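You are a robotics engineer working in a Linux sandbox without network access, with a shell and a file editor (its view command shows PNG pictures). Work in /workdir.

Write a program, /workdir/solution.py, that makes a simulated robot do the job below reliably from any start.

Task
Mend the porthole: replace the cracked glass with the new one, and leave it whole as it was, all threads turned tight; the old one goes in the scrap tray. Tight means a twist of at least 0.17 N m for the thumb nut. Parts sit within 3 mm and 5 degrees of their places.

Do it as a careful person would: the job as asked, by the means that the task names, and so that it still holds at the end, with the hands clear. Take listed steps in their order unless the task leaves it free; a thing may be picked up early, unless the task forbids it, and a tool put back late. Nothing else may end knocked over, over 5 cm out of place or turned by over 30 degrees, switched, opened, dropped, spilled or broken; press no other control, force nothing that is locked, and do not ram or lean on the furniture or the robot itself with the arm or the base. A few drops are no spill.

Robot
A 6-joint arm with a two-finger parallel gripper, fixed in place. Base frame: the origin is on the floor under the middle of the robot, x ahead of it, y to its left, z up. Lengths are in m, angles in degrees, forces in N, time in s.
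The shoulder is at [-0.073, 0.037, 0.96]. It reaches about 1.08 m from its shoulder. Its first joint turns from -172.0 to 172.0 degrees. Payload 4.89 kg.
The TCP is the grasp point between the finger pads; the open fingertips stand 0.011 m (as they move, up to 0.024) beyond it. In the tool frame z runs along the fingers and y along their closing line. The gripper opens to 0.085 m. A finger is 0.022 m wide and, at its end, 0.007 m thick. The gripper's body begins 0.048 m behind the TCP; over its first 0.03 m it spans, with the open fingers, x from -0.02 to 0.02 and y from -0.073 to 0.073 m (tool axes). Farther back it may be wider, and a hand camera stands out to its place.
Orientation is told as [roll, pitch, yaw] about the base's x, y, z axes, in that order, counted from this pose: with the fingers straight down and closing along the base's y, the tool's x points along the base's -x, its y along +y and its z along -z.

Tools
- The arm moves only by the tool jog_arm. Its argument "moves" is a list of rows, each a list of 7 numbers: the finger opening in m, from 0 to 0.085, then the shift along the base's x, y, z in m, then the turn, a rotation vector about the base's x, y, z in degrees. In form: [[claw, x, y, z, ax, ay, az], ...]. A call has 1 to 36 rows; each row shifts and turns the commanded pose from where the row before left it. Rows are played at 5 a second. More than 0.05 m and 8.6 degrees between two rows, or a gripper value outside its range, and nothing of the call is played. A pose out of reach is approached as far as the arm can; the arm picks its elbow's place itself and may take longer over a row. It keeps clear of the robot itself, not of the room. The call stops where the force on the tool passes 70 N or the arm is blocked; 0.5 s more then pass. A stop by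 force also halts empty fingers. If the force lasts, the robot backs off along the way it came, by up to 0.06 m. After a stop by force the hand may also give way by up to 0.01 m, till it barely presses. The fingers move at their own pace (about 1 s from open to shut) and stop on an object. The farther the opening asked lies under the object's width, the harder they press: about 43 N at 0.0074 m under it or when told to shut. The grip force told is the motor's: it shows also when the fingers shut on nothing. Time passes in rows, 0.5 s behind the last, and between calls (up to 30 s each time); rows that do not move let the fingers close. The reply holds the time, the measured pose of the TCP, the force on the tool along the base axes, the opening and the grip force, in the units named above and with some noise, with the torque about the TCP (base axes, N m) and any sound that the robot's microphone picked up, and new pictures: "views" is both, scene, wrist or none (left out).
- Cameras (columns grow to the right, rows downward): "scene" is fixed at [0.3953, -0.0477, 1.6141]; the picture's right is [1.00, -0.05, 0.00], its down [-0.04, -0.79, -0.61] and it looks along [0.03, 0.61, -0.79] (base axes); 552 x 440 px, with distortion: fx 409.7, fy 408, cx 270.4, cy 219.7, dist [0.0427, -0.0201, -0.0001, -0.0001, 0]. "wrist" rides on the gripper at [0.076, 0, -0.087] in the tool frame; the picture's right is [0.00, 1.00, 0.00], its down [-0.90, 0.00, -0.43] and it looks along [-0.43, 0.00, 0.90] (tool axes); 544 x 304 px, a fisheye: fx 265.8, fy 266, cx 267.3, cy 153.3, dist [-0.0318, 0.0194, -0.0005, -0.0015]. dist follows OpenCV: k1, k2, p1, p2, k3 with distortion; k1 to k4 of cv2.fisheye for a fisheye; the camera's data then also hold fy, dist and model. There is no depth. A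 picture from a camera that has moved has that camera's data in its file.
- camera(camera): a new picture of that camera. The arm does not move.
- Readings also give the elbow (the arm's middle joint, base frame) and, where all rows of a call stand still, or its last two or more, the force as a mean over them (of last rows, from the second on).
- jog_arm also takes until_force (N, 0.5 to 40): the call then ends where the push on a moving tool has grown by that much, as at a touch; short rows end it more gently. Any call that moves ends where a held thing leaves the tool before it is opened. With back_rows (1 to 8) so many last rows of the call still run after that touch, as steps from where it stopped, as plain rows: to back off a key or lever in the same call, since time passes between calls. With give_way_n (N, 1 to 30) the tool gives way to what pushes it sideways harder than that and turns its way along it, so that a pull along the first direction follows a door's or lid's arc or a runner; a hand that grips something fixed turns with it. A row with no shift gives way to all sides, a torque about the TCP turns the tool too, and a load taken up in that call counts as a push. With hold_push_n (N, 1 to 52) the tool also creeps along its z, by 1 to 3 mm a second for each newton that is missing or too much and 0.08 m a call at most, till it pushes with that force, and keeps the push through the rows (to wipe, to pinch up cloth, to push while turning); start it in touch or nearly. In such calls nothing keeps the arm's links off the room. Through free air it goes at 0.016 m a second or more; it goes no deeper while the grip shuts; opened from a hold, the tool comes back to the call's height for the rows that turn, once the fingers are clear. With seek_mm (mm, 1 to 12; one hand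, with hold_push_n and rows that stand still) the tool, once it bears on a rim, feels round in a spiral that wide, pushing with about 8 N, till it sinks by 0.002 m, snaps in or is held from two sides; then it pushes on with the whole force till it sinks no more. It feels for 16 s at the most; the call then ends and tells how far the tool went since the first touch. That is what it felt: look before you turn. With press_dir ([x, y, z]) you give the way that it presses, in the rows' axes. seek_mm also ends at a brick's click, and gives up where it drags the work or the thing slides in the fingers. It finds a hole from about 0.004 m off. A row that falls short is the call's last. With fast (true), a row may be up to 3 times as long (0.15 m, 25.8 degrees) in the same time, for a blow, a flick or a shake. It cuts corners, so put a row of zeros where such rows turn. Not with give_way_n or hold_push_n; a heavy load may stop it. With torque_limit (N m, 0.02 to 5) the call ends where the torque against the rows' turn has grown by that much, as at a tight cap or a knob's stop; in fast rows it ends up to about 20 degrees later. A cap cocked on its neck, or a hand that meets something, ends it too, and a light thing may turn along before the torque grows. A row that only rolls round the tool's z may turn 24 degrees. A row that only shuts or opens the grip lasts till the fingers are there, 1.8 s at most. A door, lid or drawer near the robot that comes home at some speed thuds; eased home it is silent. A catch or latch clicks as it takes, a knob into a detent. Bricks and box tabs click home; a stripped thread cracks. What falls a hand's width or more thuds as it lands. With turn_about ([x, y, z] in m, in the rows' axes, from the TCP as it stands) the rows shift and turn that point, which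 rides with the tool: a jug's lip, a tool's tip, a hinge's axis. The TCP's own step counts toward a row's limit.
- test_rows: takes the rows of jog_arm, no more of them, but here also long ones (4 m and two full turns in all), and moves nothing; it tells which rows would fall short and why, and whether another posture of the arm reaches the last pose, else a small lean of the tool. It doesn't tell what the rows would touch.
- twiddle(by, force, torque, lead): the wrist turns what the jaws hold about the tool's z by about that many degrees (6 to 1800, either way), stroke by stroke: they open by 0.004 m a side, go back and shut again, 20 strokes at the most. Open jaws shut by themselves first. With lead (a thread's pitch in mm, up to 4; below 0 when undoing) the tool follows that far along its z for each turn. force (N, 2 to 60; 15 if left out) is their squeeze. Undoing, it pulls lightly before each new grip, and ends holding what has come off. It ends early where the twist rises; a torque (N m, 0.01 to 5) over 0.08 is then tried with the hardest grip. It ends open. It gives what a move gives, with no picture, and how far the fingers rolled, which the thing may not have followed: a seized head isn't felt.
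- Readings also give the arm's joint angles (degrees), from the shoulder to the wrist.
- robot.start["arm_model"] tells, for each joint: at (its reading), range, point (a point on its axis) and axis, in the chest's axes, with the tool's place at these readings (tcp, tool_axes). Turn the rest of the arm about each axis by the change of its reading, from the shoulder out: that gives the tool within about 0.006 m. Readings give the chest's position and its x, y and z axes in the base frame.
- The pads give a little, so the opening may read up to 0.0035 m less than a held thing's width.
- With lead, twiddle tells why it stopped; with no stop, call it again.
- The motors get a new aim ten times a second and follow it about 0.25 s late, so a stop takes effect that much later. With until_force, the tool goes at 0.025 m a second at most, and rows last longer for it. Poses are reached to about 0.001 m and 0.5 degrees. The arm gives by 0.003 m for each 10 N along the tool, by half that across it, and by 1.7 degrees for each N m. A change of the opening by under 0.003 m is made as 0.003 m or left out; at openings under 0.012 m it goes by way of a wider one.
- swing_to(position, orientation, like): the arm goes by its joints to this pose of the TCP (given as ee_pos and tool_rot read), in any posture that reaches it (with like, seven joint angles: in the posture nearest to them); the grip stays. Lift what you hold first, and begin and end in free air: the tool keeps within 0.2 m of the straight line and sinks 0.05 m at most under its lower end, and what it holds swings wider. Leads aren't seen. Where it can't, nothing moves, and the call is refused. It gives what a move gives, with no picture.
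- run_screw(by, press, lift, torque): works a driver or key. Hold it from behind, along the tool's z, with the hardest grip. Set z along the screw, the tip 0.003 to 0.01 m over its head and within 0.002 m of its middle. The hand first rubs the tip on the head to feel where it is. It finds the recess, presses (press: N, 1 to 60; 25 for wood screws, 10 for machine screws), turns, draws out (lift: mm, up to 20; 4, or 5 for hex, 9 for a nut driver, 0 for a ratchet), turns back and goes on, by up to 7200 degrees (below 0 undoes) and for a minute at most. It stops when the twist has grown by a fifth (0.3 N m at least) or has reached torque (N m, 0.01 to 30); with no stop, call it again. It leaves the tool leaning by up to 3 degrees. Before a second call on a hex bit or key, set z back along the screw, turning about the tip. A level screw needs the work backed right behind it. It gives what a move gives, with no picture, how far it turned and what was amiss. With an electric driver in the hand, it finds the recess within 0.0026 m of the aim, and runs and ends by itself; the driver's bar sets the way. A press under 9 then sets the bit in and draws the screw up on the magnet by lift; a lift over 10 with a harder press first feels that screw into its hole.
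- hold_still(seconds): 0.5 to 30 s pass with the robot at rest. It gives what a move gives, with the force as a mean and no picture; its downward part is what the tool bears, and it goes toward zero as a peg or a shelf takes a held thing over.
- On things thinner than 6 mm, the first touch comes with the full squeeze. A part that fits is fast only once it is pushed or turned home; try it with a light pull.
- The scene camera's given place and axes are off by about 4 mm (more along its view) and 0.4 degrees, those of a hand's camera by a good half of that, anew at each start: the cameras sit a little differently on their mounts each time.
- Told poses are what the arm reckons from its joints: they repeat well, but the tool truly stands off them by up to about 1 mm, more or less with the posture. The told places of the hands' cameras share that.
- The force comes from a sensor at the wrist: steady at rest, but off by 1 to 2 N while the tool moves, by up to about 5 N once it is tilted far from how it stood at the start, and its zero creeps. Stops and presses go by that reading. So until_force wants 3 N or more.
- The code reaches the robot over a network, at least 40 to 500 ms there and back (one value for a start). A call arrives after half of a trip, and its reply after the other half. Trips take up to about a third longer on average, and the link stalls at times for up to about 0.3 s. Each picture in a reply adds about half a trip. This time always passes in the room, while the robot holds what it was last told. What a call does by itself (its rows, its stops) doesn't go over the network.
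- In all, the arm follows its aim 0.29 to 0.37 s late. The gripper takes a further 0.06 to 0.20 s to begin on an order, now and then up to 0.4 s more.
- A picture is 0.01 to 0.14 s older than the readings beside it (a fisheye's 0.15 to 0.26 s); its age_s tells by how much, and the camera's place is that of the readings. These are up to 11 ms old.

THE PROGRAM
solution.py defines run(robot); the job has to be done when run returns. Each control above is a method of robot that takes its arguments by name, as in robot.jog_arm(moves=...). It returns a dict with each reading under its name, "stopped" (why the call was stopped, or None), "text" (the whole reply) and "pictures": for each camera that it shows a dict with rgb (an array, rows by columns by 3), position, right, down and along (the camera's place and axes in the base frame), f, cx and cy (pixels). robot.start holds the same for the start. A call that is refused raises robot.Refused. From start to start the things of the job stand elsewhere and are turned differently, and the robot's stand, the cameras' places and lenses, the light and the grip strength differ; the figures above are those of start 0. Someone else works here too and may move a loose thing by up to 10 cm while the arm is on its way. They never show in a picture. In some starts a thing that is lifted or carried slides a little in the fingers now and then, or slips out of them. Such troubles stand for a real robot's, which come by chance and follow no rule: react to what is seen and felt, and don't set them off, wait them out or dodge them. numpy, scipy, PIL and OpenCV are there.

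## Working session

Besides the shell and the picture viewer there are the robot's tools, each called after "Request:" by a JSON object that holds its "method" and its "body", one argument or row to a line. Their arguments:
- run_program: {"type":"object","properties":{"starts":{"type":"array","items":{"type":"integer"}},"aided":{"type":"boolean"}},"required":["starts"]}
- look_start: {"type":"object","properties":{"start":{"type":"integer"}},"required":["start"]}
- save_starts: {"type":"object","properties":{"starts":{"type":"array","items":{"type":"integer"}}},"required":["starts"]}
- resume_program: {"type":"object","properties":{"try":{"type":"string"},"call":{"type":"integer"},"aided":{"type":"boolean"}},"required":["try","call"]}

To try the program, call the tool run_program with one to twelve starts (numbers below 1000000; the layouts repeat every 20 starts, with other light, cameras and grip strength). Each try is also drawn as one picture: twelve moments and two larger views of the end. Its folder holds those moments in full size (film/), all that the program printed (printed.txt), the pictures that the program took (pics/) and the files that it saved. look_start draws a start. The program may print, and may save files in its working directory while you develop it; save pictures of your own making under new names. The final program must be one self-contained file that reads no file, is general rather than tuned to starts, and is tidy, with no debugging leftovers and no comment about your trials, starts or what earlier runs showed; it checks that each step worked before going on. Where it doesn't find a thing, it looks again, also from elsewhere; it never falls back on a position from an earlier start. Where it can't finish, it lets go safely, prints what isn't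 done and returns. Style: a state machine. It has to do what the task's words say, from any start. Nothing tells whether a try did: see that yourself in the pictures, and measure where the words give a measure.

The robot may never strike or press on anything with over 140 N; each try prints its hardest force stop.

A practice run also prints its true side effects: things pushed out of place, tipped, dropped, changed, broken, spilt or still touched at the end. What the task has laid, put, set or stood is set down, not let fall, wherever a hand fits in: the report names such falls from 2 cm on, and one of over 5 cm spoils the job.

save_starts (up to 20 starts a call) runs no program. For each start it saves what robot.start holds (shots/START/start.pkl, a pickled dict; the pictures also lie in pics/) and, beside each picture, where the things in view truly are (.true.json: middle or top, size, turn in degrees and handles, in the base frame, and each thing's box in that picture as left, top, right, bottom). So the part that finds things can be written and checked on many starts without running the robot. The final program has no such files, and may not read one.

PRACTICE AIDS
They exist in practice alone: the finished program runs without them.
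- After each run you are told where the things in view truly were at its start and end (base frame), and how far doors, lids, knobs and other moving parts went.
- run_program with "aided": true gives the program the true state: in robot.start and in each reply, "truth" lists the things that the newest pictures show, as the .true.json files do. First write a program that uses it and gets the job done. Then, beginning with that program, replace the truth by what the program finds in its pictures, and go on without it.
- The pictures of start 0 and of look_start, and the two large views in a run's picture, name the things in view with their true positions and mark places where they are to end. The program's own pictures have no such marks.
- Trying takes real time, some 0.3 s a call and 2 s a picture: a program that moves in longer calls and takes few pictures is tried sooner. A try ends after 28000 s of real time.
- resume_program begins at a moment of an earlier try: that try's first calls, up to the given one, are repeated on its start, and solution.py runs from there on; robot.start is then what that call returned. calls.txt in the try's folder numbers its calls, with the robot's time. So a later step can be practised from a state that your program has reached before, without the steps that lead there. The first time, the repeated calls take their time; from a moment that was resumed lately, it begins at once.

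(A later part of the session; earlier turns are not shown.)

```bash
cd /workdir && cat src/b_things.py src/d_find.py
```

```text
# ---------------------------------------------------------------------------------------------
# The things of the job. Each has its origin in the middle of its underside. Its marks are what
# the cameras look for; its blocks are convex lumps that the hand has to keep clear of.
# ---------------------------------------------------------------------------------------------
TABLE = 0.74
STUD_CIRCLE = 0.047
STUD_TOP = 0.069
LUG = (STUD_CIRCLE, 0, 0)


def drum(radius, low, high, centre=(0, 0, 0)):
    return np.array([polar(radius, angle, z) + centre
                     for z in (low, high) for angle in range(0, 360, 30)])


def around(times, *blocks):
    return [apply(pose(yaw=360 * i / times), block) for block in blocks for i in range(times)]


def hoop(inner, outer, height):
    return around(12, np.array([polar(radius, angle, z) for radius in (inner, outer)
                                for angle in (-16, 16) for z in (0, height)]))


def glass_rim(z, side):
    """The near half of the upper rim shines, and so does the far half of the lower one, which
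    refraction lifts to half height."""
    marks = ring(RIDGE, 0.0254, z, 40)
    marks[:, 6:9] = marks[:, 9:12] = side * 0.98 * marks[:, :3] * (1, 1, 0) / 0.0254 + 0.19 * UP
    return marks


def knurl(radius, z, count):
    """Upright lines round a wall."""
    marks = ring(EDGE, radius, z, count, face=0)
    marks[:, 3:6] = UP
    return marks


def side_on(marks):
    """The marks, showing only where their face is turned almost fully to the camera."""
    return marks * np.r_[[1] * 6, [0.19] * 6, 1]


class Thing:
    """Something on the table. It looks the same in as many turns about z as it has folds."""
    belly = 0.0     # depth of what may cling to its underside

    def __init__(self, name):
        self.name = name
        self.where = None


class Frame(Thing):
    folds = 1
    marks = np.vstack([ring(EDGE, 0.0706, 0.0288, 72), ring(BRASS, 0.063, 0.028, 18),
                       repeated(4, line(EDGE, (0.0845, -0.07, 0.0184), (0.0845, 0.07, 0.0184), 16),
                                ring(WOOD, 0.009, 0.02, 3, centre=(0.068, 0.068, 0)))])
    blocks = [box((-0.085, 0.085), (-0.085, 0.085), (0, 0.02)), drum(0.072, 0, 0.028),
              *hoop(0.027, 0.031, 0.032), *around(3, drum(0.003, 0, STUD_TOP, LUG))]
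    assembled = np.vstack([marks, ring(EDGE, 0.0076, 0.076, 12),
                           repeated(3, ring(HOLE, 0.0033, 0.074, 10, centre=LUG))])


class Tray(Thing):
    folds = 2
    floor = 0.004
    marks = repeated(2, line(EDGE, (0.06, -0.05, 0.031), (0.06, 0.05, 0.031), 12),
                     line(EDGE, (-0.045, 0.065, 0.031), (0.045, 0.065, 0.031), 12),
                     ring(RED, 0.047, 0.02, 8, span=(0, 180)))
    blocks = [box((-0.06, 0.06), (-0.065, 0.065), (0, floor)),
              *around(2, box((0.056, 0.06), (-0.065, 0.065), (0, 0.032)),
                      box((-0.06, 0.06), (0.061, 0.065), (0, 0.032)))]


class Board(Thing):
    folds = 4
    marks = repeated(4, line(EDGE, (0.115, -0.105, 0.009), (0.115, 0.105, 0.009), 12),
                     line(EDGE, (0.109, -0.1, 0.009), (0.109, 0.1, 0.009), 11),
                     line(GREY, (0.097, -0.1, 0.01), (0.097, 0.1, 0.01), 5))
    blocks = [box((-0.115, 0.115), (-0.115, 0.115), (0, 0.01))]


class Part(Thing):
    """A part of the porthole. It is taken across its width with the TCP at grip, and belongs at
    seat in the axes of its holder. While it is fitted there, it goes where the holder goes."""
    folds = 0       # a round part has none
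    waist = 0.005   # height of its middle
    steepest = 50   # the most that it may lean when it lies loose
    askew = 4       # the most that it may seem to lean in its seat
    sure = 0.6      # agreement at which a find needs no second opinion
    core = np.zeros((0, 3))     # points well inside it, where nothing else can be

    def __init__(self, name, holder, seat, fitted=True):
        super().__init__(name)
        self.holder, self.seat, self.fitted = holder, seat, fitted
        self.corners = np.vstack(self.blocks)
        self.attempts = 0       # how often in a row a step with it has failed


class Nut(Part):
    radius, width, opening, squeeze, grip = 0.0125, 0.0245, 0.036, 0.016, (0, 0, 0.031)
    waist, steepest = 0.0095, 180
    marks = np.vstack([ring(EDGE, 0.0121, 0.014, 24, wall=True), ring(HOLE, 0.0031, 0.014, 12),
                       ring(BRASS, 0.008, 0.014, 8), ring(BRASS, 0.0122, waist, 8, face=0),
                       ring(EDGE, 0.0121, 0.0055, 24, face=-1, wall=True),
                       ring(EDGE, 0.0068, 0, 12, face=-1), ring(HOLE, 0.003, 0, 12, face=-1),
                       ring(BRASS, 0.0095, 0.005, 8, face=-1),
                       side_on(ring(EDGE, 0.0068, 0, 24, face=0)),
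                       side_on(ring(BRASS, 0.0068, 0.002, 12, face=0)),
                       side_on(knurl(0.0122, waist, 36))])
    blocks = [drum(0.0125, 0.005, 0.014), drum(0.007, 0, 0.005)]
    core = ring(BRASS, 0.0075, waist, 8)[:, :3]


class Guard(Part):
    radius, width, opening, squeeze, grip = 0.056, 0.0157, 0.030, 0.006, (0, 0, 0.037)
    folds = 3
    marks = np.vstack([ring(EDGE, 0.0077, 0.02, 12), ring(GREY, 0.004, 0.02, 4),
                       repeated(3, ring(EDGE, 0.0089, 0.004, 12, centre=LUG, span=(-155, 155)),
                                ring(HOLE, 0.0033, 0.004, 6, centre=LUG),
                                ring(GREY, 0.006, 0.004, 5, centre=LUG),
                                line(GREY, (0.012, 0, 0.012), (0.036, 0, 0.004), 3))])
    blocks = [drum(0.008, 0.006, 0.02),
              *around(3, drum(0.009, 0, 0.004, LUG),
                      box((0.008, 0.024), (-0.002, 0.002), (0.008, 0.013)),
                      box((0.024, 0.04), (-0.002, 0.002), (0.003, 0.008)))]


class Bezel(Part):
    radius, width, opening, squeeze, grip = 0.056, 0.060, 0.072, 0.050, (0.002, 0, 0.021)
    folds = 3
    belly = 0.008
    marks = np.vstack([ring(EDGE, 0.0199, 0.009, 30), ring(BRASS, 0.025, 0.009, 12),
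                       repeated(3, ring(EDGE, 0.0295, 0.009, 10, span=(16, 104)),
                                ring(EDGE, 0.0088, 0.009, 10, centre=LUG, span=(-130, 130)),
                                ring(HOLE, 0.0035, 0.009, 6, centre=LUG),
                                line(EDGE, (0.031, 0.0061, 0.009), (0.04, 0.0061, 0.009), 2),
                                line(EDGE, (0.031, -0.0061, 0.009), (0.04, -0.0061, 0.009), 2),
                                ring(BRASS, 0.006, 0.009, 3, centre=LUG))])
    blocks = [*hoop(0.02, 0.03, 0.009),
              *around(3, drum(0.009, 0, 0.009, LUG), box((0.03, 0.04), (-0.006, 0.006), (0, 0.009)))]


class Gasket(Part):
    """It is soft, so it is taken by its wall, with one finger inside. The bezel presses it home."""
    radius, width, opening, squeeze, grip = 0.029, 0.0115, 0.022, 0.005, (0, 0.0235, 0.0262)
    askew, sure = 8, 0.5
    marks = np.vstack([ring(EDGE, 0.0288, 0.008, 36, wall=True), ring(EDGE, 0.021, 0.008, 30),
                       ring(RED, 0.025, 0.008, 16)])
    blocks = hoop(0.021, 0.029, 0.008)


class Glass(Part):
    radius, width, opening, squeeze, grip = 0.026, 0.0518, 0.066, 0.043, (0, 0, 0.029)
    sure = 0.7
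    marks = np.vstack([glass_rim(0.0163, 1), glass_rim(0.0075, -1)])
    blocks = [drum(0.026, 0, 0.016)]


class Relief:
    """The heights of the table and of some things on it, on a grid of millimetres."""
    SIZE = 1600
    CORNER = np.array([-0.3, -0.5])

    def __init__(self, things):
        self.grid = np.full((self.SIZE, self.SIZE), TABLE, np.float32)
        self.blocks = [apply(thing.where, block) for thing in things if thing.where is not None
                       for block in thing.blocks]
        for block in sorted(self.blocks, key=lambda corners: corners[:, 2].max()):
            hull = cv2.convexHull(self.cells(block).astype(np.int32))
            cv2.fillConvexPoly(self.grid, hull, float(block[:, 2].max()))

    def solid(self):
        """The space that the things fill, in layers of cubes of two millimetres."""
        solid = np.zeros((50, self.SIZE // 2, self.SIZE // 2), np.uint8)
        for block in self.blocks:
            hull = cv2.convexHull(self.cells(block).astype(np.int32) // 2)
            for layer in solid[self.layers(block).min():self.layers(block).max() + 1]:
                cv2.fillConvexPoly(layer, hull, 1)
        return solid

    @staticmethod
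    def layers(points):
        return np.clip((points[..., 2] - TABLE) * 500 - 0.25, 0, 49).astype(int)

    def inside(self, points):
        cells = self.cells(points) // 2
        return self.solid[self.layers(points), cells[..., 1], cells[..., 0]] > 0

    def cells(self, points):
        return np.clip((points[..., :2] - self.CORNER) * 1000 + 0.5, 0, self.SIZE - 1).astype(int)

    def height(self, points):
        cells = self.cells(points)
        return self.grid[cells[..., 1], cells[..., 0]]

    def clearance(self, points):
        return (points[..., 2] - self.height(points)).min(-1)

    def highest(self, place, radius):
        """The greatest height within a radius of a place."""
        column, row = self.cells(place)
        reach = int(1000 * radius)
        rows, columns = np.ogrid[-reach:reach + 1, -reach:reach + 1]
        patch = self.grid[row - reach:row + reach + 1, column - reach:column + reach + 1]
        return float(patch[np.hypot(rows, columns) <= reach].max())


def placed(points, poses):
    """Up to sixty of the points, at each of many poses."""
    points = points[::1 + len(points) // 60]
    return points @ poses[:, :3, :3].transpose(0, 2, 1) + poses[:, None, :3, 3]


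def strewn(centre, radius, count, leans=0.0):
    """Random poses on the table within a radius of a centre, leaning by the given angles."""
    reach, angle = radius * np.sqrt(RANDOM.random(count)), RANDOM.uniform(0, 2 * np.pi, count)
    spins = RANDOM.uniform(0, 360, (2, count))
    poses = np.tile(pose((0, 0, TABLE)), (count, 1, 1))
    angles = np.c_[spins[0], np.broadcast_to(leans, count), spins[1]]
    poses[:, :3, :3] = Rotation.from_euler("zyz", angles, degrees=True).as_matrix()
    poses[:, :2, 3] = centre[:2] + np.c_[reach * np.cos(angle), reach * np.sin(angle)]
    return poses


def fallen(part, centre, radius, count, relief):
    """Random poses in which a part might have come to rest on the relief."""
    if isinstance(part, Nut):
        leans = RANDOM.choice([0, 0, 180, 180, 42, 90, -1, -1], count)
        leans = np.where(leans < 0, np.degrees(np.arccos(RANDOM.uniform(-1, 1, count))), leans)
    else:
        leans = np.abs(RANDOM.normal(0, 18, count)) * (RANDOM.random(count) < 0.6)
    poses = strewn(centre, radius, count, leans)
    for batch in batches(poses):
        batch[:, 2, 3] -= relief.clearance(placed(part.corners, batch))
    poses[:, 2, 3] += part.belly * RANDOM.integers(2, size=count)
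    return poses


# ---------------------------------------------------------------------------------------------
# Knowing where things are
# ---------------------------------------------------------------------------------------------
HOVER = 0.12        # height of the TCP over the table at which the fingers clear the porthole
LIKELY = 0.42       # agreement below which a find is no find
CELL = 0.004        # step of the map of the table
LOOM = 2.2          # how steeply an unknown thing is taken to rise from its outline
OUTLINE = 0.5       # weight of a nut's outline beside the agreement of its lines
ALL_ROUND = (-135, -45, 45, 135)


def pulled_in(place, limit):
    """The place, brought nearer to the robot if it lies beyond that distance."""
    scale = min(1.0, limit / np.linalg.norm(place[:2]))
    return np.array([place[0] * scale, place[1] * scale, place[2]])


def hovering(hand):
    """The hand's pose, raised over the top of everything and brought within easy reach."""
    place = pulled_in(np.r_[hand[:2, 3], max(hand[2, 3], TABLE + HOVER)], 0.925)
    return pose(place - hand[:3, 3]) @ hand


def depth_inside(region):
    """For each cell of the table's map, how far it lies inside a region."""
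    padded = np.pad(region, 1).astype(np.uint8)
    return CELL * cv2.distanceTransform(padded, cv2.DIST_L2, 5)[1:-1, 1:-1]


def turned_like(where, model, folds):
    """Of the poses in which a thing looks the same, the one that is nearest to a model pose."""
    if not folds:
        axis = where[:3, 2]
        return pose(where[:3, 3], bearing(axis) if abs(axis[2]) < 0.9999 else 0, tilt_of(where))
    options = [where @ pose(yaw=360 * i / folds) for i in range(folds)]
    return max(options, key=lambda option: option[:3, 0] @ model[:3, 0])


class Bench:
    """The things on the table, and the ways of finding them with the cameras."""

    def __init__(self, arm):
        self.arm = arm
        self.frame, self.tray, self.board = Frame("frame"), Tray("scrap tray"), Board("board")
        frame = self.frame
        self.old_glass = Glass("cracked glass", frame, pose((0, 0, 0.028)))
        self.new_glass = Glass("new glass", frame, self.old_glass.seat, fitted=False)
        self.gasket = Gasket("gasket", frame, pose((0, 0, 0.039)))
        self.bezel = Bezel("bezel", frame, pose((0, 0, 0.047)))
        self.guard = Guard("guard", frame, pose((0, 0, 0.056)))
        self.nuts = [Nut(name + " nut", frame, pose(polar(STUD_CIRCLE, 120 * i, 0.06)))
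                     for i, name in enumerate(("first", "second", "third"))]
        self.parts = [self.old_glass, self.new_glass, self.gasket, self.bezel, self.guard, *self.nuts]
        self.spots = self.bare = self.unknown = None
        self.surveys = 0
        self.album = []     # views of the frame with nothing astray on it, and the hand's poses

    def relief(self, *without):
        things = [self.frame, self.tray, self.board, *self.parts]
        return Relief([thing for thing in things if thing not in without])

    def place(self, thing, where):
        thing.where = where
        for part in self.parts:
            if part.fitted and part.holder is thing:
                part.where = where @ part.seat

    def travel(self, goal):
        """The poses by which the empty hand gets to a goal over the top of everything."""
        aim = self.arm.aim
        if apart(aim, goal) < 0.004 and abs(self.arm.turn_to(goal)) < 3:
            return [goal]
        return [*[hovering(end) for end in (aim, goal) if end[2, 3] < TABLE + HOVER], goal]

    def headroom(self, points):
        """How far points are above the things on the table that are no part of the job."""
        if self.unknown is None:
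            return points[..., 2] - TABLE
        cells = np.round((points[..., :2] - self.spots[0, 0, :2]) / CELL).astype(int)
        cells = np.clip(cells, 0, len(self.unknown) - 1)
        return points[..., 2] - self.unknown[cells[..., 1], cells[..., 0]]

    def view_from(self, place, yaw, pitch=0.0):
        limit = 0.92 - 0.3 * max(0.0, place[2] - 0.9) - 0.004 * pitch
< truncated lines 328-333 >
...over a place, with the camera swung round it by each of the turns."""
        self.arm.opening = WIDE
        spot = np.r_[place[:2], max(TABLE + HOVER - 0.02, place[2] + height)]
        middle = self.arm.heading(spot)
        turns = sorted(turns, reverse=bool(self.arm.wrist < 0))
        return [self.view_from(spot, middle + turn) for turn in turns]

    def overviews(self, centre):
        """Three views from high up along the table, from a little elsewhere each time."""
        self.arm.opening = WIDE
        middle = np.r_[centre[:2], TABLE + 0.28] - polar(0.03, 137.5 * self.surveys)
        self.surveys += 1
        sides = sorted((-0.2, 0.0, 0.2), reverse=bool(self.arm.aim[1, 3] > centre[1]))
        return [self.view_from(middle + (0, side, 0), 0, 18) for side in sides]

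    def spot(self, thing, views, centre, radius):
        """The best fit of the frame, the tray or the board within a radius of a centre."""
        seeds = strewn(centre, radius, int(3000 + 150000 * radius ** 2))
        where, score = search(thing.marks, seeds, views, 2 * LEVEL)[0]
        if thing.where is not None:
            where = turned_like(where, thing.where, 4 if thing is self.frame else thing.folds)
        return where, score

    def follow(self, thing, views, least=0.0):
        """Finds the frame, the tray or the board anew in views of its place, and tells whether
        that worked. A shift of less than least is put down to the views."""
        for radius in (0.01, 0.14):
            where, score = self.spot(thing, views, thing.where[:3, 3], radius)
            if score > LIKELY:
                if apart(where, thing.where) >= least:
                    self.place(thing, where)
                return True
        return False

    def check(self, thing):
        """Looks where the frame or the tray stands now."""
        self.arm.opening = WIDE
        for _ in range(3):
            before = thing.where
            height = HOVER if thing is self.frame else 0.17
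            yaw = yaw_of(before) if thing is self.frame else self.arm.heading(before[:3, 3])
            view = self.view_from(before[:3, 3] + height * UP, yaw)
            if not self.follow(thing, [view]):
                self.survey()
            elif apart(before, thing.where) < 0.01:
                return
        raise Mishap("the %s is not to be found" % thing.name)

    def discover(self):
        """Finds the frame roughly: in the scene picture, else by looking round with the hand."""
        centre = np.array([0.5, 0.2, TABLE])
        scene = View(self.arm.robot.camera(camera="scene")["pictures"]["scene"])
        where, score = self.spot(self.frame, [scene], centre, 0.7)
        for angle in (35, 70, 0, -35, -70):
            if score > LIKELY:
                break
            place = polar(0.7, angle, TABLE + 0.3)
            where, score = self.spot(self.frame, [self.view_from(place, angle, 18)], place, 0.35)
        if score <= LIKELY:
            raise Mishap("the porthole is not to be found")
        self.place(self.frame, where)

    def calibrate(self):
        """Views the whole porthole from four sides. That tells which way it faces, and how the
        wrist camera really sits on the hand."""
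        place = self.frame.where[:3, 3]
        far = self.views_of(place, 0.2, (0,))
        where, score = search(Frame.marks, strewn(place, 0.03, 5000), far, LEVEL + UPRIGHT)[0]
        if score < LIKELY:
            raise Mishap("the porthole is not where it seemed to be")
        self.arm.mount = raised(self.arm.mount, TABLE - where[2, 3])
        self.place(self.frame, raised(where, TABLE - where[2, 3]))
        views = far + self.views_of(self.frame.where[:3, 3], HOVER, ALL_ROUND)
        spreads = np.r_[[0.003] * 3, [0.006] * 3, 0.003, 0.003, 0.03]

        def fitted(marks, start):
            def place(x):
                for view in views:
                    view.camera = view.hand @ nudged(self.arm.mount, x[:6])
                return nudged(start, np.r_[x[6:8], 0, 0, 0, x[8]])
            x = adjust(marks, place, views, spreads, (7, 6, 5, 4, 3, 2, 2, 1.5, 1.5))
            return place(x), nudged(self.arm.mount, x[:6])

        where = fitted(Frame.marks, self.frame.where)[0]
        holes = Frame.assembled[Frame.assembled[:, 12] == HOLE]
        where = max((where @ pose(yaw=90 * i) for i in range(4)),
                    key=lambda option: agreement(holes, option, views))
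        where, mount = fitted(Frame.assembled, where)
        if min(agreement(marks, where, views) for marks in (Frame.marks, holes)) < LIKELY:
            raise Mishap("the views of the porthole do not agree")
        self.arm.mount = mount
        self.place(self.frame, where)
        self.remember(views[1:])

    def remember(self, views):
        self.album = [(view, np.linalg.inv(self.frame.where) @ view.hand) for view in views]

    def changes(self):
        """Views that show only what is new on the frame; brass is hard to make out on brass."""
        self.arm.opening = WIDE
        return [self.arm.look(*self.travel(self.frame.where @ hand)).against(earlier)
                for earlier, hand in self.album]

    def survey(self):
        """Looks over the table for the frame, the tray, the board and the bare cloth between."""
        centre = self.frame.where[:3, 3]
        views = self.overviews(centre)
        for thing in (self.frame, self.tray, self.board):
            if thing.where is None or not self.follow(thing, views):
                where, score = self.spot(thing, views, centre, 0.45)
                if score > LIKELY:
                    self.place(thing, where)
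        steps = np.arange(-0.44, 0.44, CELL)
        self.spots = np.dstack(np.meshgrid(centre[0] + steps, centre[1] + steps, TABLE))
        green = [np.nan_to_num(view.share(GREEN, self.spots)) for view in views]
        self.bare = cv2.medianBlur((np.max(green, axis=0) > 0.5).astype(np.uint8), 3) > 0
        known = self.bare | (self.relief().height(self.spots) > TABLE + 0.001)
        self.unknown = TABLE + np.minimum(LOOM * depth_inside(~known), 0.24)
        return views

    def free_spots(self, part, room):
        """Places on the bare table with that much room round them, nearest to the part first."""
        free = self.bare & (self.relief(part).height(self.spots) < TABLE + 0.001)
        roomy = (depth_inside(free) > room) & (np.linalg.norm(self.spots[..., :2], axis=2) < 0.88)
        spots = self.spots[::2, ::2][roomy[::2, ::2]]
        return spots[np.argsort(np.linalg.norm(spots - part.where[:3, 3], axis=1))]

    def shun(self, part):
        """Strikes the place of a part off the bare table: something may lie under it."""
        if self.bare is not None:
            self.bare &= np.linalg.norm((self.spots - part.where[:3, 3])[..., :2], axis=2) > part.radius

    def candidates(self, part, views, centre, radius):
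        """Fits of a loose part within a radius of a centre, best first. It has to rest on
        something, and cannot be where something else is."""
        relief = self.relief(part)
        twins = [other.where[:3, 3] for other in self.parts if type(other) is type(part)
                 and other is not part and other.where is not None]

        def plausible(poses):
            corners, places = placed(part.corners, poses), poses[:, :3, 3]
            possible = ((corners[..., 2].min(1) > TABLE - 0.004)
                        & (np.linalg.norm(places[:, :2] - centre[:2], axis=1) < radius + 0.01)
                        & (poses[:, 2, 2] >= np.cos(np.radians(part.steepest + 0.1)) - 1e-3)
                        & ~relief.inside(placed(part.core, poses)).any(1))
            for twin in twins:
                possible &= np.linalg.norm(places - twin, axis=1) > 0.9 * part.radius
            afloat = np.maximum(relief.clearance(corners) - part.belly - 0.004, 0)
            strange = self.headroom(places) < -0.05
            return possible * np.where(strange, 0.6, 1) / (1 + (afloat / 0.01) ** 2)

        seeds = fallen(part, centre, radius, int(min(20000 + 3e6 * radius ** 2, 90000)), relief)
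        if part.where is not None:
            seeds = np.vstack([seeds, scattered(part.where[None], 500, FREE)])
        found = search(part.marks, seeds, views, FREE, plausible, 0.005 + radius / 10)
        if isinstance(part, Nut):
            found += [refine(part.marks, found[0][0] @ pose(2 * height * UP, pitch=180), views, FREE)
                      for height in (0.007, part.waist)]
        fits = [self.levelled(part, fit, views, relief) for fit in found]
        if isinstance(part, Nut):
            fits = [(where, score + OUTLINE * (np.mean([view.contrast(part.blocks, where)
                                                        for view in views]) - 0.5))
                    for where, score in fits]
        fits = [(where, score * plausible(where[None])[0]) for where, score in fits]
        return sorted(fits, key=lambda fit: -fit[1])

    @staticmethod
    def levelled(part, fit, views, relief):
        """The fit with the part lying flat, unless the views speak for a tilt. On even ground a
        nut cannot lean just a little."""
        where, score = fit
        middle = part.corners.mean(0)
        flat = pose(yaw=yaw_of(where)) if where[2, 2] > 0 else pose(pitch=180)
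        flat[:3, 3] = apply(where, middle) - flat[:3, :3] @ middle
        flat, flat_score = refine(part.marks, flat, views, FREE * (1, 1, 1, 1e-3, 1e-3, 1))
        even = np.ptp(relief.height(apply(flat, part.corners))) < 0.002
        doubt = 0.25 if isinstance(part, Nut) and even and abs(where[2, 2]) > 0.9 else 0.05
        return (flat, flat_score) if flat_score > score - doubt else fit

    def examine(self, part, place):
        """The best fit of a part in close views of a place."""
        fit = self.candidates(part, self.views_of(place, 0.1, (-50, 50)), place, 0.035)[0]
        found = fit[0][:3, 3]
        if fit[1] > part.sure - 0.25 and np.linalg.norm((found - place)[:2]) > 0.02:
            fit = self.candidates(part, self.views_of(found, 0.1, (-50, 50)), found, 0.02)[0]
        return fit

    def specks(self, nut, views):
        """Places on the table where the views show a lone speck of brass, the clearest first."""
        steps = np.arange(-1.0, 1.0, CELL)
        spots = np.dstack(np.meshgrid(steps, steps, TABLE + 0.008))
        brass = [np.nan_to_num(view.share(BRASS, spots)).astype(np.float32) for view in views]
        lone = np.sort([blur(share, 1.5) - 2 * blur(share, 6) for share in brass], axis=0)[-2:].mean(0)
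        peaks = (lone == cv2.dilate(lone, np.ones((9, 9)))) & (lone > 0.12)
        for other in self.nuts:
            if other is not nut:
                peaks &= np.linalg.norm(spots - other.where[:3, 3], axis=2) > 0.022
        return spots[peaks][np.argsort(-lone[peaks])][:3]

    def sightings(self, part):
        """Fits of a loose part in a widening search: where it was last, on the frame, round the
        last place or else on the parts board, and anywhere on the table."""
        middle, tried = self.frame.where[:3, 3], []

        def closer_looks(views, centre, radius, count):
            places = [where[:3, 3] for where, _ in self.candidates(part, views, centre, radius)]
            if isinstance(part, Nut):
                places = [*self.specks(part, views), *places[:2]]
            for place in places[:count]:
                if all(np.linalg.norm(place - other) > 0.015 for other in tried):
                    tried.append(place)
                    yield self.examine(part, place)

        if part.where is not None:
            yield self.examine(part, part.where[:3, 3])
            if isinstance(part, Nut):
                yield self.astray_on_frame(part)
        near = self.board.where if part.where is None else part.where
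        if near is not None:
            views = self.views_of(near[:3, 3], 0.19, (-90, 0, 90))
            yield from closer_looks(views, near[:3, 3], 0.165, 4)
        yield from closer_looks(self.survey(), middle, 0.42, 6)
        if isinstance(part, Nut):
            scene = View(self.arm.robot.camera(camera="scene")["pictures"]["scene"])
            for place in self.specks(part, [scene]):
                yield self.examine(part, place)

    def astray_on_frame(self, nut):
        """The best fit of a nut among what is new on the frame, where it shows no outline."""
        changes = self.changes()
        where, score = self.candidates(nut, changes, self.frame.where[:3, 3], 0.11)[0]
        if score > 0.12:
            views = changes + self.views_of(where[:3, 3], 0.1, (-50, 50))
            where, score = self.candidates(nut, views, where[:3, 3], 0.012)[0]
        return where, score + OUTLINE * 0.6

    def locate(self, part):
        """Searches for a loose part till it is found for sure, or takes the best likely find."""
        where, best = None, 0.0
        for fit in self.sightings(part):
            if fit[1] > best:
                where, best = fit
            if best > part.sure:
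                break
        if best < part.sure - 0.18:
            raise Mishap("the %s is not to be found" % part.name)
        part.where = turned_like(where, part.where, part.folds)

    def look_at(self, part):
        """Brings the part's place up to date. A loose nut may turn out to be on its stud."""
        if part.fitted:
            self.check(part.holder)
            return
        self.locate(part)
        if isinstance(part, Nut):
            off = np.linalg.inv(self.frame.where @ part.seat) @ part.where
            part.fitted = bool(np.linalg.norm(off[:2, 3]) < 0.003 and -0.003 < off[2, 3] < 0.012
                               and tilt_of(off) < 12)

    def lies_aside(self, part):
        """Whether the part lies flat, neither on the frame nor in the tray."""
        ground = Relief([self.frame, self.tray]).height(part.where[:3, 3])
        return not part.fitted and tilt_of(part.where) < 5 and ground < TABLE + 0.001

    def gasket_clings(self):
        """Whether the bezel, lying flat, has the gasket under it."""
        place = self.bezel.where[:3, 3]
        return place[2] - self.relief(self.bezel, self.gasket).highest(place, 0.025) > Bezel.belly / 2

    def sits_right(self, part):
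        """Checks by sight whether a part sits in its seat on the frame, and notes it if so."""
        views = self.views_of(self.frame.where[:3, 3], HOVER, ALL_ROUND)
        if not self.follow(self.frame, views):
            raise Mishap("the frame is not where it was")
        seat = self.frame.where @ part.seat
        where, score = refine(part.marks, seat, views, FREE)
        off = np.linalg.inv(seat) @ where
        if (score < min(LIKELY, part.sure - 0.15) or np.linalg.norm(off[:3, 3]) > 0.003
                or tilt_of(off) > part.askew):
            return False
        part.fitted, part.where = True, seat
        self.remember(views)
        return True
```

```bash
cd /workdir && diff src_v16/f_job.py src/f_job.py; cat hooks.py; cat x_t.py; cat t2.py; cat sh.sh; cat ed.py; ls runs | tail -30
```

```text
10a11
> HARD = 0.42         # twist up to which a nut is turned that is wedged short of tight
104c105
<     def tighten(self, nut, angle):
---
>     def tighten(self, nut, angle, limit=FIRM):
107c108
<         twist = self.strain(nut, -angle, FIRM)
---
>         twist = self.strain(nut, -angle, limit)
110a112,118
>     def tighten_by_rounds(self, nuts):
>         """Goes round and round the nuts, so that the parts under them are not drawn askew."""
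>         for _ in range(15):
>             nuts = [nut for nut in nuts if not self.tighten(nut, 35)]
>             if not nuts:
>                 return
> 
120c128
<         back = self.strain(nut, 30, TIGHT + 0.02)
---
>         back = self.strain(nut, 30, TIGHT + 0.03)
123c131
<         return back > TIGHT + 0.01 and forth > FIRM - 0.04
---
>         return back > TIGHT + 0.03 and forth > FIRM - 0.04
132c140
< STEPS = ("find porthole", "find new glass", "find tray", "remove nuts", "remove guard",
---
> STEPS = ("find porthole", "find tray", "find new glass", "remove nuts", "remove guard",
134c142
<          "fit bezel", "fit guard", "fit nuts", "tighten nuts", "test nuts")
---
>          "fit bezel", "fit guard", "fit nuts", "tighten nuts", "retighten nuts", "test nuts")
148c156
<         self.to_remove = list(self.bench.nuts)
---
>         self.to_remove, self.to_test = list(self.bench.nuts), list(self.bench.nuts)
173c181,183
<             self.arm.move(raised(self.arm.aim, max(0.0, TABLE + 0.2 - self.arm.aim[2, 3])))
---
>             clear = pose(pulled_in(self.arm.aim[:3, 3], 0.85), yaw_of(self.arm.aim))
>             clear[2, 3] = TABLE + 0.22
>             self.arm.move(*self.bench.travel(clear))
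190c200,201
<         handler.release()
---
>         if handler.held is not None or self.arm.aim[2, 3] < TABLE + HOVER + 0.02:
>             handler.release()
214c225,226
<         self.bench.confirm_seat(part)
---
>         if not self.bench.sits_right(part):
>             raise Mishap("the %s does not sit right" % part.name)
226,229d237
<         return self.find_new_glass
< 
<     def find_new_glass(self):
<         self.bench.locate(self.bench.new_glass)
233,234c241
<         if self.bench.tray.where is None:
<             self.bench.survey()
---
>         self.bench.survey()
236a244,247
>         return self.find_new_glass
> 
>     def find_new_glass(self):
>         self.bench.locate(self.bench.new_glass)
285,286c296,299
<         self.bench.look_at(self.bench.gasket)
<         self.fit(self.bench.gasket, 0.0037)
---
>         bench, gasket = self.bench, self.bench.gasket
>         bench.look_at(gasket)
>         if apart(gasket.where, bench.frame.where @ gasket.seat) > 0.005 or not bench.sits_right(gasket):
>             self.fit(gasket, 0.0037)
293,295c306
<         if not bench.gasket.fitted and not bench.gasket_clings():
<             return self.fit_gasket
<         if not bench.gasket.fitted:
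---
>         if bench.gasket_clings():
296a308,310
>         elif not bench.gasket.fitted:
>             return self.fit_gasket
>         bench.gasket.fitted = False
333,338c347
<         """Goes round and round the nuts, so that the parts under them are not drawn askew."""
<         loose = list(self.bench.nuts)
<         for _ in range(15):
<             loose = [nut for nut in loose if not self.spanner.tighten(nut, 35)]
<             if not loose:
<                 break
---
>         self.spanner.tighten_by_rounds(self.bench.nuts)
342,349c351,363
<         """A nut that is only wedged gets room when the others are eased."""
<         bench, spanner = self.bench, self.spanner
<         bench.check(bench.frame)
<         weak = [nut for nut in bench.nuts if not spanner.holds(nut)]
<         if not weak:
<             return None
<         print("test nuts: not yet tight: " + ", ".join(nut.name for nut in weak))
<         others = [nut for nut in bench.nuts if nut is not weak[0]]
---
>         """Ends the job when all the nuts hold, one after the other."""
>         self.bench.check(self.bench.frame)
>         for _ in range(len(self.to_test)):
>             if not self.spanner.holds(self.to_test[0]):
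>                 print("test nuts: the %s is not yet tight" % self.to_test[0].name)
>                 return self.retighten_nuts
>             self.to_test[0].attempts = 0
>             self.to_test.append(self.to_test.pop(0))
>         return None
> 
>     def retighten_nuts(self):
>         """A nut that is only wedged gets room when the others are eased, by more each time."""
>         spanner, (weak, *others) = self.spanner, self.to_test
351,352c365,367
<             spanner.loosen(nut, 35)
<         spanner.tighten(weak[0], 35)
---
>             spanner.loosen(nut, min(35 + 20 * weak.attempts, 95))
>         spanner.tighten(weak, 35, HARD)
>         weak.attempts += 1
355c370,371
<         return self.tighten_nuts
---
>         spanner.tighten_by_rounds(self.to_test)
>         return self.test_nuts


# ---- development hooks (never part of the final program) ----
import pickle as _pk, builtins as _b, traceback as _tb, time as _t, sys as _sys
_LOG = open("log.txt", "w", buffering=1)
_NOTES = []
_ST = {"n": 0, "calls": 0, "truth": [], "t": 0, "seen": {}, "stop": None, "resume": None}
def _log(*a): _b.print(*a, file=_LOG)
def print(*a):
    _log("## t=%.0f" % _ST["t"], *a)
    _NOTES.append("%.0f " % _ST["t"] + " ".join(map(str, a))[:60])
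def _f(T): return "[%.1f %.1f %.1f y%.1f t%.1f]" % (*(1000 * T[:3, 3]), yaw_of(T), tilt_of(T)) if T is not None else "None"
def _nuts():
    b = _ST["job"].bench
    if _ST["job"].pending is None or _ST["job"].pending.__name__ not in ("tighten_nuts", "retighten_nuts", "test_nuts"): return
    ts = [min([t for t in _ST["truth"] if t["name"] == "thumb nut"], key=lambda t: np.linalg.norm(np.array(t["centre"]) - n.where[:3, 3])) for n in b.nuts]
    _log("NUTS", ["%d z%.0f" % (t["yaw"], 1000 * t["centre"][2]) for t in ts], [round(1000 * t["centre"][2]) for t in _ST["truth"] if t["name"] in ("porthole guard", "porthole gasket")], [round(360 * x) for x in _ST["job"].spanner.turns_out.values()])
_ST["nuts"] = _nuts
_CENTRES = np.array([[0.502, 0.466], [0.531, 0.366], [0.573, 0.47], [0.708, 0.563], [0.678, 0.577], [0.473, 0.475], [0.567, 0.465], [0.481, 0.461], [0.722, 0.415], [0.623, 0.471], [0.708, 0.461], [0.533, 0.475], [0.641, 0.427], [0.465, 0.461], [0.626, 0.568], [0.637, 0.472], [0.592, 0.374], [0.616, 0.567], [0.681, 0.416], [0.511, 0.456]])
def _layout(): return int(np.linalg.norm(_CENTRES - _ST["job"].bench.frame.where[:2, 3], axis=1).argmin())
class _Robot:
    def __init__(s, r): s.r = r; s.start = r.start; s.Refused = r.Refused; s.note(r.start)
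    def note(s, o):
        for t in o.get("truth") or []:
            if t["name"] == "thumb nut" or "centre" not in t: continue
            old = _ST["seen"].get(t["name"]); _ST["seen"][t["name"]] = np.array(t["centre"])
            if old is not None and np.linalg.norm(old - t["centre"]) > 0.008 and t["name"] not in ("porthole guard", "porthole bezel", "porthole gasket", "cracked glass") and "plug" not in t["name"]: _log("JUMP", t["name"], old, t["centre"])
    def __getattr__(s, name):
        def call(**kw):
            o = getattr(s.r, name)(**kw); _ST["calls"] += 1
            if "ee_pos" in o:
                _ST["t"] = o["time"]; _ST.setdefault("tz", []).append(round(100 * o["wrist_torque"][2]))
                g = " ".join("%s=%s" % (k, v) for k, v in kw.items() if k not in ("moves", "views"))
                _log("  c%d t=%.1f n=%d %s" % (_ST["calls"], o["time"], len(kw.get("moves", [])), g), o["ee_pos"], o["tool_rot"], "F", o["ft_force"], "Tz", o["wrist_torque"][2], "w", o["width"], o["grip_force"], "q7", o["joint angles"][6], (o["stopped"] or "")[:50], *[l for l in o["text"].split("\n") if "sound" in l or "heard" in l])
            if o.get("pictures"):
                if o.get("truth"): _ST["truth"] = o["truth"]; s.note(o); _ST["nuts"]()
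                o["mount"] = _ST["job"].arm.mount
                _pk.dump(o, open("%03d.pkl" % _ST["n"], "wb")); _log("  pic", _ST["n"]); _ST["n"] += 1
            return o
        return call
_NAMES = {"cracked glass": "cracked glass", "new glass": "glass", "gasket": "porthole gasket", "bezel": "porthole bezel", "guard": "porthole guard", "frame": "porthole frame", "scrap tray": "scrap tray", "board": "porthole parts board"}
def _true(thing, T):
    c = [t for t in _ST["truth"] if t["name"] == _NAMES.get(thing.name, "thumb nut")]
    if not c or T is None: return ""
    def mid(t): return np.array(t["centre"]) - (polar(0.01175, t["yaw"] + 90) if thing.name in ("bezel", "guard") else 0)
    t = min(c, key=lambda t: np.linalg.norm(mid(t) - T[:3, 3]))
    return "err %s tilt %s" % (np.round(1000 * (apply(T, (0, 0, t["size"][2] / 2)) - mid(t)), 1).tolist(), t["tilt"])
def _wrap(cls, name, after):
    f = getattr(cls, name)
    def g(self, *a, **k):
        r = f(self, *a, **k); _log(name.upper(), after(self, r, *a)); return r
    g.__name__ = name; setattr(cls, name, g)
_wrap(Bench, "spot", lambda s, r, th, v, c, rad: "%s r=%.2f %s %.2f %s" % (th.name, rad, _f(r[0]), r[1], _true(th, r[0])))
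_wrap(Bench, "candidates", lambda s, r, p, v, c, rad: "%s r=%.2f " % (p.name, rad) + " ".join("%s %.2f" % (_f(w), a) for w, a in r[:3]))
_wrap(Bench, "locate", lambda s, r, p: "%s %s %s" % (p.name, _f(p.where), _true(p, p.where)))
_wrap(Bench, "calibrate", lambda s, r: "%s %s %s" % (np.round(s.arm.mount[:3, 3] * 1000, 1), _f(s.frame.where), _true(s.frame, s.frame.where)))
_wrap(Bench, "survey", lambda s, r: _pk.dump((s.spots[0, 0], s.bare, s.unknown), open("map%d.pk" % s.surveys, "wb")))
_wrap(Handler, "lower", lambda s, r, g, b: "%s %.1f" % (s.held.name, 1000 * r))
_wrap(Handler, "choose", lambda s, r, *a: _f(r))
def _sight(self, view, f=Handler.sight_grip):
    a = self.grip; f(self, view)
    _log("SIGHT_GRIP", self.held.name, _f(a), _true(self.held, view.hand @ a), "->", _f(self.grip), _true(self.held, view.hand @ self.grip))
Handler.sight_grip = _sight
_wrap(Handler, "drag", lambda s, r, p: p.name)
_wrap(Bench, "changes", lambda s, r: "")
def _strain(self, nut, angle, limit, f=Spanner.strain):
    _ST["tz"] = []; r = f(self, nut, angle, limit)
    _log("STRAIN", nut.name, angle, "idle %.2f most %.2f:" % (self.idle, r), *_ST["tz"]); return r
Spanner.strain = _strain
TIME_LIMIT = 2100
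def _snapshot(job, name):
    b = job.bench; things = [b.frame, b.tray, b.board, *b.parts]
    return dict(state=name, where=[t.where for t in things], parts=[(p.fitted, p.seat, p.holder is b.tray) for p in b.parts], mount=job.arm.mount, aim=job.arm.aim, opening=job.arm.opening,
                maps=(b.spots, b.bare, b.unknown, b.surveys), turns=[job.spanner.turns_out[n] for n in b.nuts], left=len(job.to_remove))
def _restore(job, d):
    b = job.bench
    for t, w in zip([b.frame, b.tray, b.board, *b.parts], d["where"]): t.where = w
    for p, (f, s, h) in zip(b.parts, d["parts"]): p.fitted, p.seat, p.holder = f, s, b.tray if h else b.frame
    job.arm.mount, job.arm.aim, job.arm.opening = d["mount"], d["aim"], d["opening"]
    b.spots, b.bare, b.unknown, b.surveys = d["maps"]
    for n, t in zip(b.nuts, d["turns"]): job.spanner.turns_out[n] = t
    job.to_remove = job.to_remove[3 - d["left"]:]
    return getattr(job, d["state"])
def _state(name):
    f = getattr(Job, name)
    def g(self):
        _log("== STATE", name, "t=%.0f call %d" % (_ST["t"], _ST["calls"]))
        if name != "recover" and _ST["calls"]: _pk.dump(_snapshot(self, name), open("state%d.pk" % _ST["calls"], "wb"))
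        if name == _ST["stop"]: return None
        return f(self)
    g.__name__ = name; setattr(Job, name, g)
for _n in [n for n in vars(Job) if n.startswith(("find_", "remove_", "scrap_", "fit_", "tighten_", "retighten_", "test_", "recover"))]: _state(_n)
def run(robot):
    if _ST["resume"]: robot.start["pictures"] = _pk.load(open(_ST["resume"].rsplit("/", 1)[0] + "/001.pkl", "rb"))["pictures"]
    job = _ST["job"] = Job(_Robot(robot))
    try: job.run(_restore(job, _pk.load(open(_ST["resume"], "rb"))) if _ST["resume"] else job.find_porthole)
    except Exception: _log(_tb.format_exc()); _NOTES.append(_tb.format_exc()[-400:])
    _b.print("cpu %.0f" % _t.process_time(), len(_NOTES), "notes;", _NOTES[-1])

_CNT = {}; _Y = {}
def _stroke(self, nut, angle, *a, f=Spanner.stroke, **k):
    w = self.arm.wrist; r = f(self, nut, angle, *a, **k); _CNT[nut] = _CNT.get(nut, 0) + self.arm.wrist - w; return r
Spanner.stroke = _stroke
def _cat(self, nut, f=Spanner.catches): _CNT[nut] = 0; return f(self, nut)
Spanner.catches = _cat
def _count(job, tag):
    job.arm.opening = WIDE
    for _ in range(2):
        job.bench.check(job.bench.frame)
        ts = [min([t for t in _ST["truth"] if t["name"] == "thumb nut"], key=lambda t: np.linalg.norm(np.array(t["centre"]) - n.where[:3, 3])) for n in job.bench.nuts]
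        if len({id(t) for t in ts}) == 3: break
    fy = [t for t in _ST["truth"] if t["name"] == "porthole frame"][0]["yaw"]
    for n, t in zip(job.bench.nuts, ts):
        y = t["yaw"] - fy; c = _CNT[n] - 2160
        if n in _Y: c += wrap(_Y[n][0] - y - (c - _Y[n][1]))
        _Y[n] = (y, c); _CNT[n] = c + 2160
    _log("PROF COUNT", tag, [round(_CNT[n] - 2160) for n in job.bench.nuts], [round(1000 * t["centre"][2]) for t in ts], [(t["yaw"] - fy, t["tilt"]) for t in _ST["truth"] if t["name"] == "porthole guard"], "t=%.0f" % _ST["t"])

def _tn(self, f=Job.tighten_nuts):
    r = f(self); _count(self, "stalled"); return r
_tn.__name__ = "tighten_nuts"; Job.tighten_nuts = _tn
def _tr(self, f=Job.retighten_nuts):
    r = f(self); _count(self, "again"); return r
_tr.__name__ = "retighten_nuts"; Job.retighten_nuts = _tr
def _te(self, f=Job.test_nuts):
    r = f(self)
    if r is None:
        _count(self, "DONE")
        if _ST["t"] < _AGAIN:
            for n in self.bench.nuts: self.spanner.loosen(n, 40)
            for n in self.bench.nuts:
                self.spanner.go_to(n, 150); self.spanner.stroke(n, float(np.clip(_CNT[n] - 2160 + 110 + 30 * RANDOM.random(), 10, 300))); self.spanner.let_go(); self.spanner.turns_out[n] = SHORT
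            return self.tighten_nuts
    return r
_te.__name__ = "test_nuts"; Job.test_nuts = _te
_AGAIN = 1450; TIME_LIMIT = 1900
import re,sys
def squeeze(vals):
    out=[];flat=0
    for v in vals:
        if abs(v)<=5: flat+=1
        else:
            if flat: out.append('(%d)'%flat); flat=0
            out.append(str(v))
    if flat: out.append('(%d)'%flat)
    return ' '.join(out)
for s in sys.argv[2:]:
    print('==',s); n=0
    for l in open('runs/%s/log.txt'%s):
        if not l.startswith('PROF'): continue
        m=re.match(r'PROF (\w+) nut from (\S+) to (\S+): (.*) Fz',l)
        if m: t='%s %s..%s: %s'%('ABC'[['first','second','third'].index(m[1])],m[2],m[3],squeeze(list(map(int,m[4].split()))))
        elif l.startswith('PROF NUTS'): t='   '+re.sub(r"[\[\]',]",'',l[10:].split('] [')[0])
        else: t=l[5:100].strip()
        print(t[:200]); n+=1
        if n>=int(sys.argv[1]): break
#!/bin/bash
# sh.sh run t0 t1 [grep -v pattern]  (compact)
/workdir/seg.sh $1 $2 $3 "${4:-pic|SPOT|CANDID|w 0.08|SURVEY}" | sed -E 's/uf=([0-9]+)[.0-9]*/uf\1/; s/ q7.* row/ row/; s/ q7.*//; s/Tz [-0-9.]+ //; s/, /,/g' | cut -c1-150
def sub(f,a,b,n=1):
    s=open(f).read(); assert s.count(a)>=1,(f,a); open(f,'w').write(s.replace(a,b) if n==0 else s.replace(a,b,n))
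def between_(f,a,b,new):
    s=open(f).read(); i=s.index(a); j=s.index(b,i+1); open(f,'w').write(s[:i]+new+s[j:])
A,B,C,D,E,F=['src/'+x for x in('a_vision.py','b_things.py','c_arm.py','d_find.py','e_hand.py','f_job.py')]
029_start434
029_start435
029_start436
029_start437
029_start438
029_start439
030_start440
030_start441
030_start442
030_start446
030_start447
030_start449
030_start450
030_start451
030_start452
030_start453
030_start455
030_start459
031_start460
031_start461
031_start462
031_start466
031_start467
031_start469
031_start470
031_start471
031_start472
031_start473
031_start475
031_start479
```

```bash
cd /workdir && wc -c x_exp*.py && cat x_exp9.py && grep -n -i "press\|hold_push" x_exp*.py | cut -c1-220 | head -20
```

```text
 1297 x_exp.py
 5296 x_exp10.py
 3373 x_exp2.py
 4075 x_exp3.py
 5138 x_exp4.py
 4665 x_exp5.py
 6002 x_exp6.py
 4051 x_exp7.py
 5389 x_exp8.py
 5733 x_exp9.py
45019 total

_CNT = {}; _Y = {}
def _stroke(self, nut, angle, *a, f=Spanner.stroke, **k):
    w = self.arm.wrist; r = f(self, nut, angle, *a, **k); _CNT[nut] = _CNT.get(nut, 0) + self.arm.wrist - w; return r
Spanner.stroke = _stroke
def _cat(self, nut, f=Spanner.catches): _CNT[nut] = 0; return f(self, nut)
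Spanner.catches = _cat
def _prof(job, nut, total, step, limit=0.4, go=True):
    sp, arm = job.spanner, job.arm
    if go: sp.go_to(nut, -160 if total < 0 else 160)
    out = []; c = _CNT.get(nut, 0)
    for _ in range(int(round(abs(total / step)))):
        sp.stroke(nut, np.sign(total) * step); tz = arm.reading["wrist_torque"][2] - sp.idle; out.append("%d" % round(100 * tz))
        if abs(tz) > limit: break
    _log("PROF", nut.name, "from %.0f to %.0f:" % (c - 2160, _CNT[nut] - 2160), " ".join(out), "Fz", arm.reading["ft_force"][2]); return abs(tz) > limit
def _count(job, tag):
    job.arm.opening = WIDE; nuts = [n for n in job.bench.nuts if n.fitted]
    for _ in range(2):
        job.bench.check(job.bench.frame)
        ts = [min([t for t in _ST["truth"] if t["name"] == "thumb nut"], key=lambda t: np.linalg.norm(np.array(t["centre"]) - n.where[:3, 3])) for n in nuts]
        if len({id(t) for t in ts}) == len(nuts): break
    fy = [t for t in _ST["truth"] if t["name"] == "porthole frame"][0]["yaw"]
    for n, t in zip(nuts, ts):
        y = t["yaw"] - fy; c = _CNT[n] - 2160
        if n in _Y: c += wrap(_Y[n][0] - y - (c - _Y[n][1]))
        _Y[n] = (y, c); _CNT[n] = c + 2160
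    _log("PROF COUNT", tag, [round(_CNT[n] - 2160) for n in nuts], [round(1000 * t["centre"][2]) for t in ts], [(t["name"][-6:], round(1000 * t["centre"][2]), t["tilt"]) for t in _ST["truth"] if t["name"] in ("porthole guard", "porthole bezel", "porthole gasket")], "t=%.0f" % _ST["t"])
def _thread(job, nut):
    arm, bench, handler, spanner = job.arm, job.bench, job.handler, job.spanner
    bench.look_at(nut); handler.take(nut)
    start = raised(nut.seat, THREAD * PITCH)
    h = handler.insert(start, 0.0018, arm.heading(apply(bench.frame.where, start[:3, 3])) + 155)
    spanner.turns_out[nut] = THREAD
    _log("PROF catches", nut.name, "%.1f" % (1000 * h), spanner.catches(nut))
    handler.held, nut.fitted = None, True
    spanner.run_down(nut); spanner.let_go(); _count(job, "down")
def _deep(job, nut, strokes):
    for i in range(strokes):
        if i: job.spanner.turns_out[nut] = 0.0
        nut.seat = pose(nut.seat[:3, 3] * (1, 1, 0) + (0, 0, 0.06 - max(0, _CNT[nut] - 2160) / 360000))
        hit = _prof(job, nut, -320, 8 if i == 0 else 16, limit=0.22)
        if hit: _prof(job, nut, 40, 5, go=False, limit=9); _prof(job, nut, -70, 5, go=False, limit=9)
        job.spanner.let_go(); _count(job, "seat")
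        if hit: break
_MODE = {0: "notray", 1: "new_guard", 2: "old_guard", 6: "noglass", 9: "latch", 11: "old_newtray", 12: "notray", 13: "latch", 10: "new_guard", 7: "noglass", 15: "latch", 19: "only_guard"}
def _m(): return _MODE.get(_ST.setdefault("lay", _layout()), "latch")
def _after(name, fn):
    f = getattr(Job, name)
    def g(self):
        r = f(self)
        if r is None or r.__name__ != name: r = fn(self) or r
        return r
    g.__name__ = name; setattr(Job, name, g)
def _ft(self, f=Job.find_tray): _log("PROF MODE", _m()); return f(self)
_ft.__name__ = "find_tray"; Job.find_tray = _ft
def _low(job, part, z):
    part.seat = pose((0, 0, z)); job.bench.look_at(part); job.handler.take(part)
    h = job.handler.insert(part.seat, 0.006, yaw_of(job.bench.frame.where)); job.handler.release()
    part.seat = pose((0, 0, z + h)); part.fitted = True; job.bench.place(job.bench.frame, job.bench.frame.where)
    _log("PROF low", part.name, "%.1f" % (1000 * (z + h))); return z + h
def _scrap(self, f=Job.scrap_old_glass):
    b, m = self.bench, _m()
    if m == "notray":
        while not self.put_aside(b.old_glass): pass
        return self.fit_new_glass
    if m == "old_guard": return self.fit_guard
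    if m == "old_newtray" and not _ST.get("sw"):
        _ST["sw"] = 1
        while not self.put_aside(b.old_glass): pass
        b.new_glass, b.old_glass = b.old_glass, b.new_glass
    r = f(self)
    if r == self.fit_new_glass and m == "noglass":
        z = _low(self, b.bezel, 0.039); _low(self, b.guard, z + 0.009); return self.fit_nuts
    if r == self.fit_new_glass and m == "only_guard":
        _low(self, b.guard, 0.029); return self.fit_nuts
    return r
_scrap.__name__ = "scrap_old_glass"; Job.scrap_old_glass = _scrap
_after("fit_new_glass", lambda j: j.fit_guard if _m() == "new_guard" else None)
def _fg(self, f=Job.fit_guard):
    if _m() not in ("new_guard", "old_guard"): return f(self)
    _low(self, self.bench.guard, 0.039); return self.fit_nuts
_fg.__name__ = "fit_guard"; Job.fit_guard = _fg
def _fn(self, f=Job.fit_nuts):
    if _m() == "latch": return f(self)
    nuts = self.bench.nuts
    if not nuts[0].fitted: _thread(self, nuts[0])
    _deep(self, nuts[0], 1 if _m() in ("notray", "old_newtray") else 14)
_fn.__name__ = "fit_nuts"; Job.fit_nuts = _fn
def test_nuts(job):
    nuts, sp = job.bench.nuts, job.spanner
    _count(job, "stalled")
    for nut in nuts:
        sp.go_to(nut, 0); _prof(job, nut, 30, 5, go=False, limit=9); _prof(job, nut, -60, 5, go=False, limit=0.3); sp.let_go()
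    _count(job, "tested")
    for _ in range(4):
        for nut in nuts[1:]:
            if _CNT[nut] - 2160 > -150: _prof(job, nut, 120, 10, limit=9); sp.let_go()
        _count(job, "eased")
        if all(_CNT[nut] - 2160 <= -150 for nut in nuts[1:]): break
    sp.go_to(nuts[0], -60); _prof(job, nuts[0], 50, 5, go=False, limit=9); _prof(job, nuts[0], -150, 5, go=False, limit=9); sp.let_go()
    _count(job, "end")
Job.test_nuts = test_nuts
TIME_LIMIT = 1400
x_exp4.py:46:def _touch(job, local, tag, press=0):
x_exp4.py:52:    for force in (3, 4) + ((press,) if press else ()):
x_exp4.py:58:    if press: _touch(job, local, tag + " after press")
x_exp4.py:59:_MODE = {0: "old", 1: "new", 2: "press", 3: "yaw", 6: "oldturned", 12: "new", 9: "press", 10: "yaw", 11: "old", 13: "new"}
x_exp4.py:67:def _P(): return 35 if _MODE[_layout()] == "press" else 0
x_exp4.py:71:def _ring(j, tag, press=0): _touch(j, (-0.024, 0, 0.056), tag, press)
x_exp6.py:78:def _push(job, n): _turn(job, n, -70, 12, hold_push_n=8)
```

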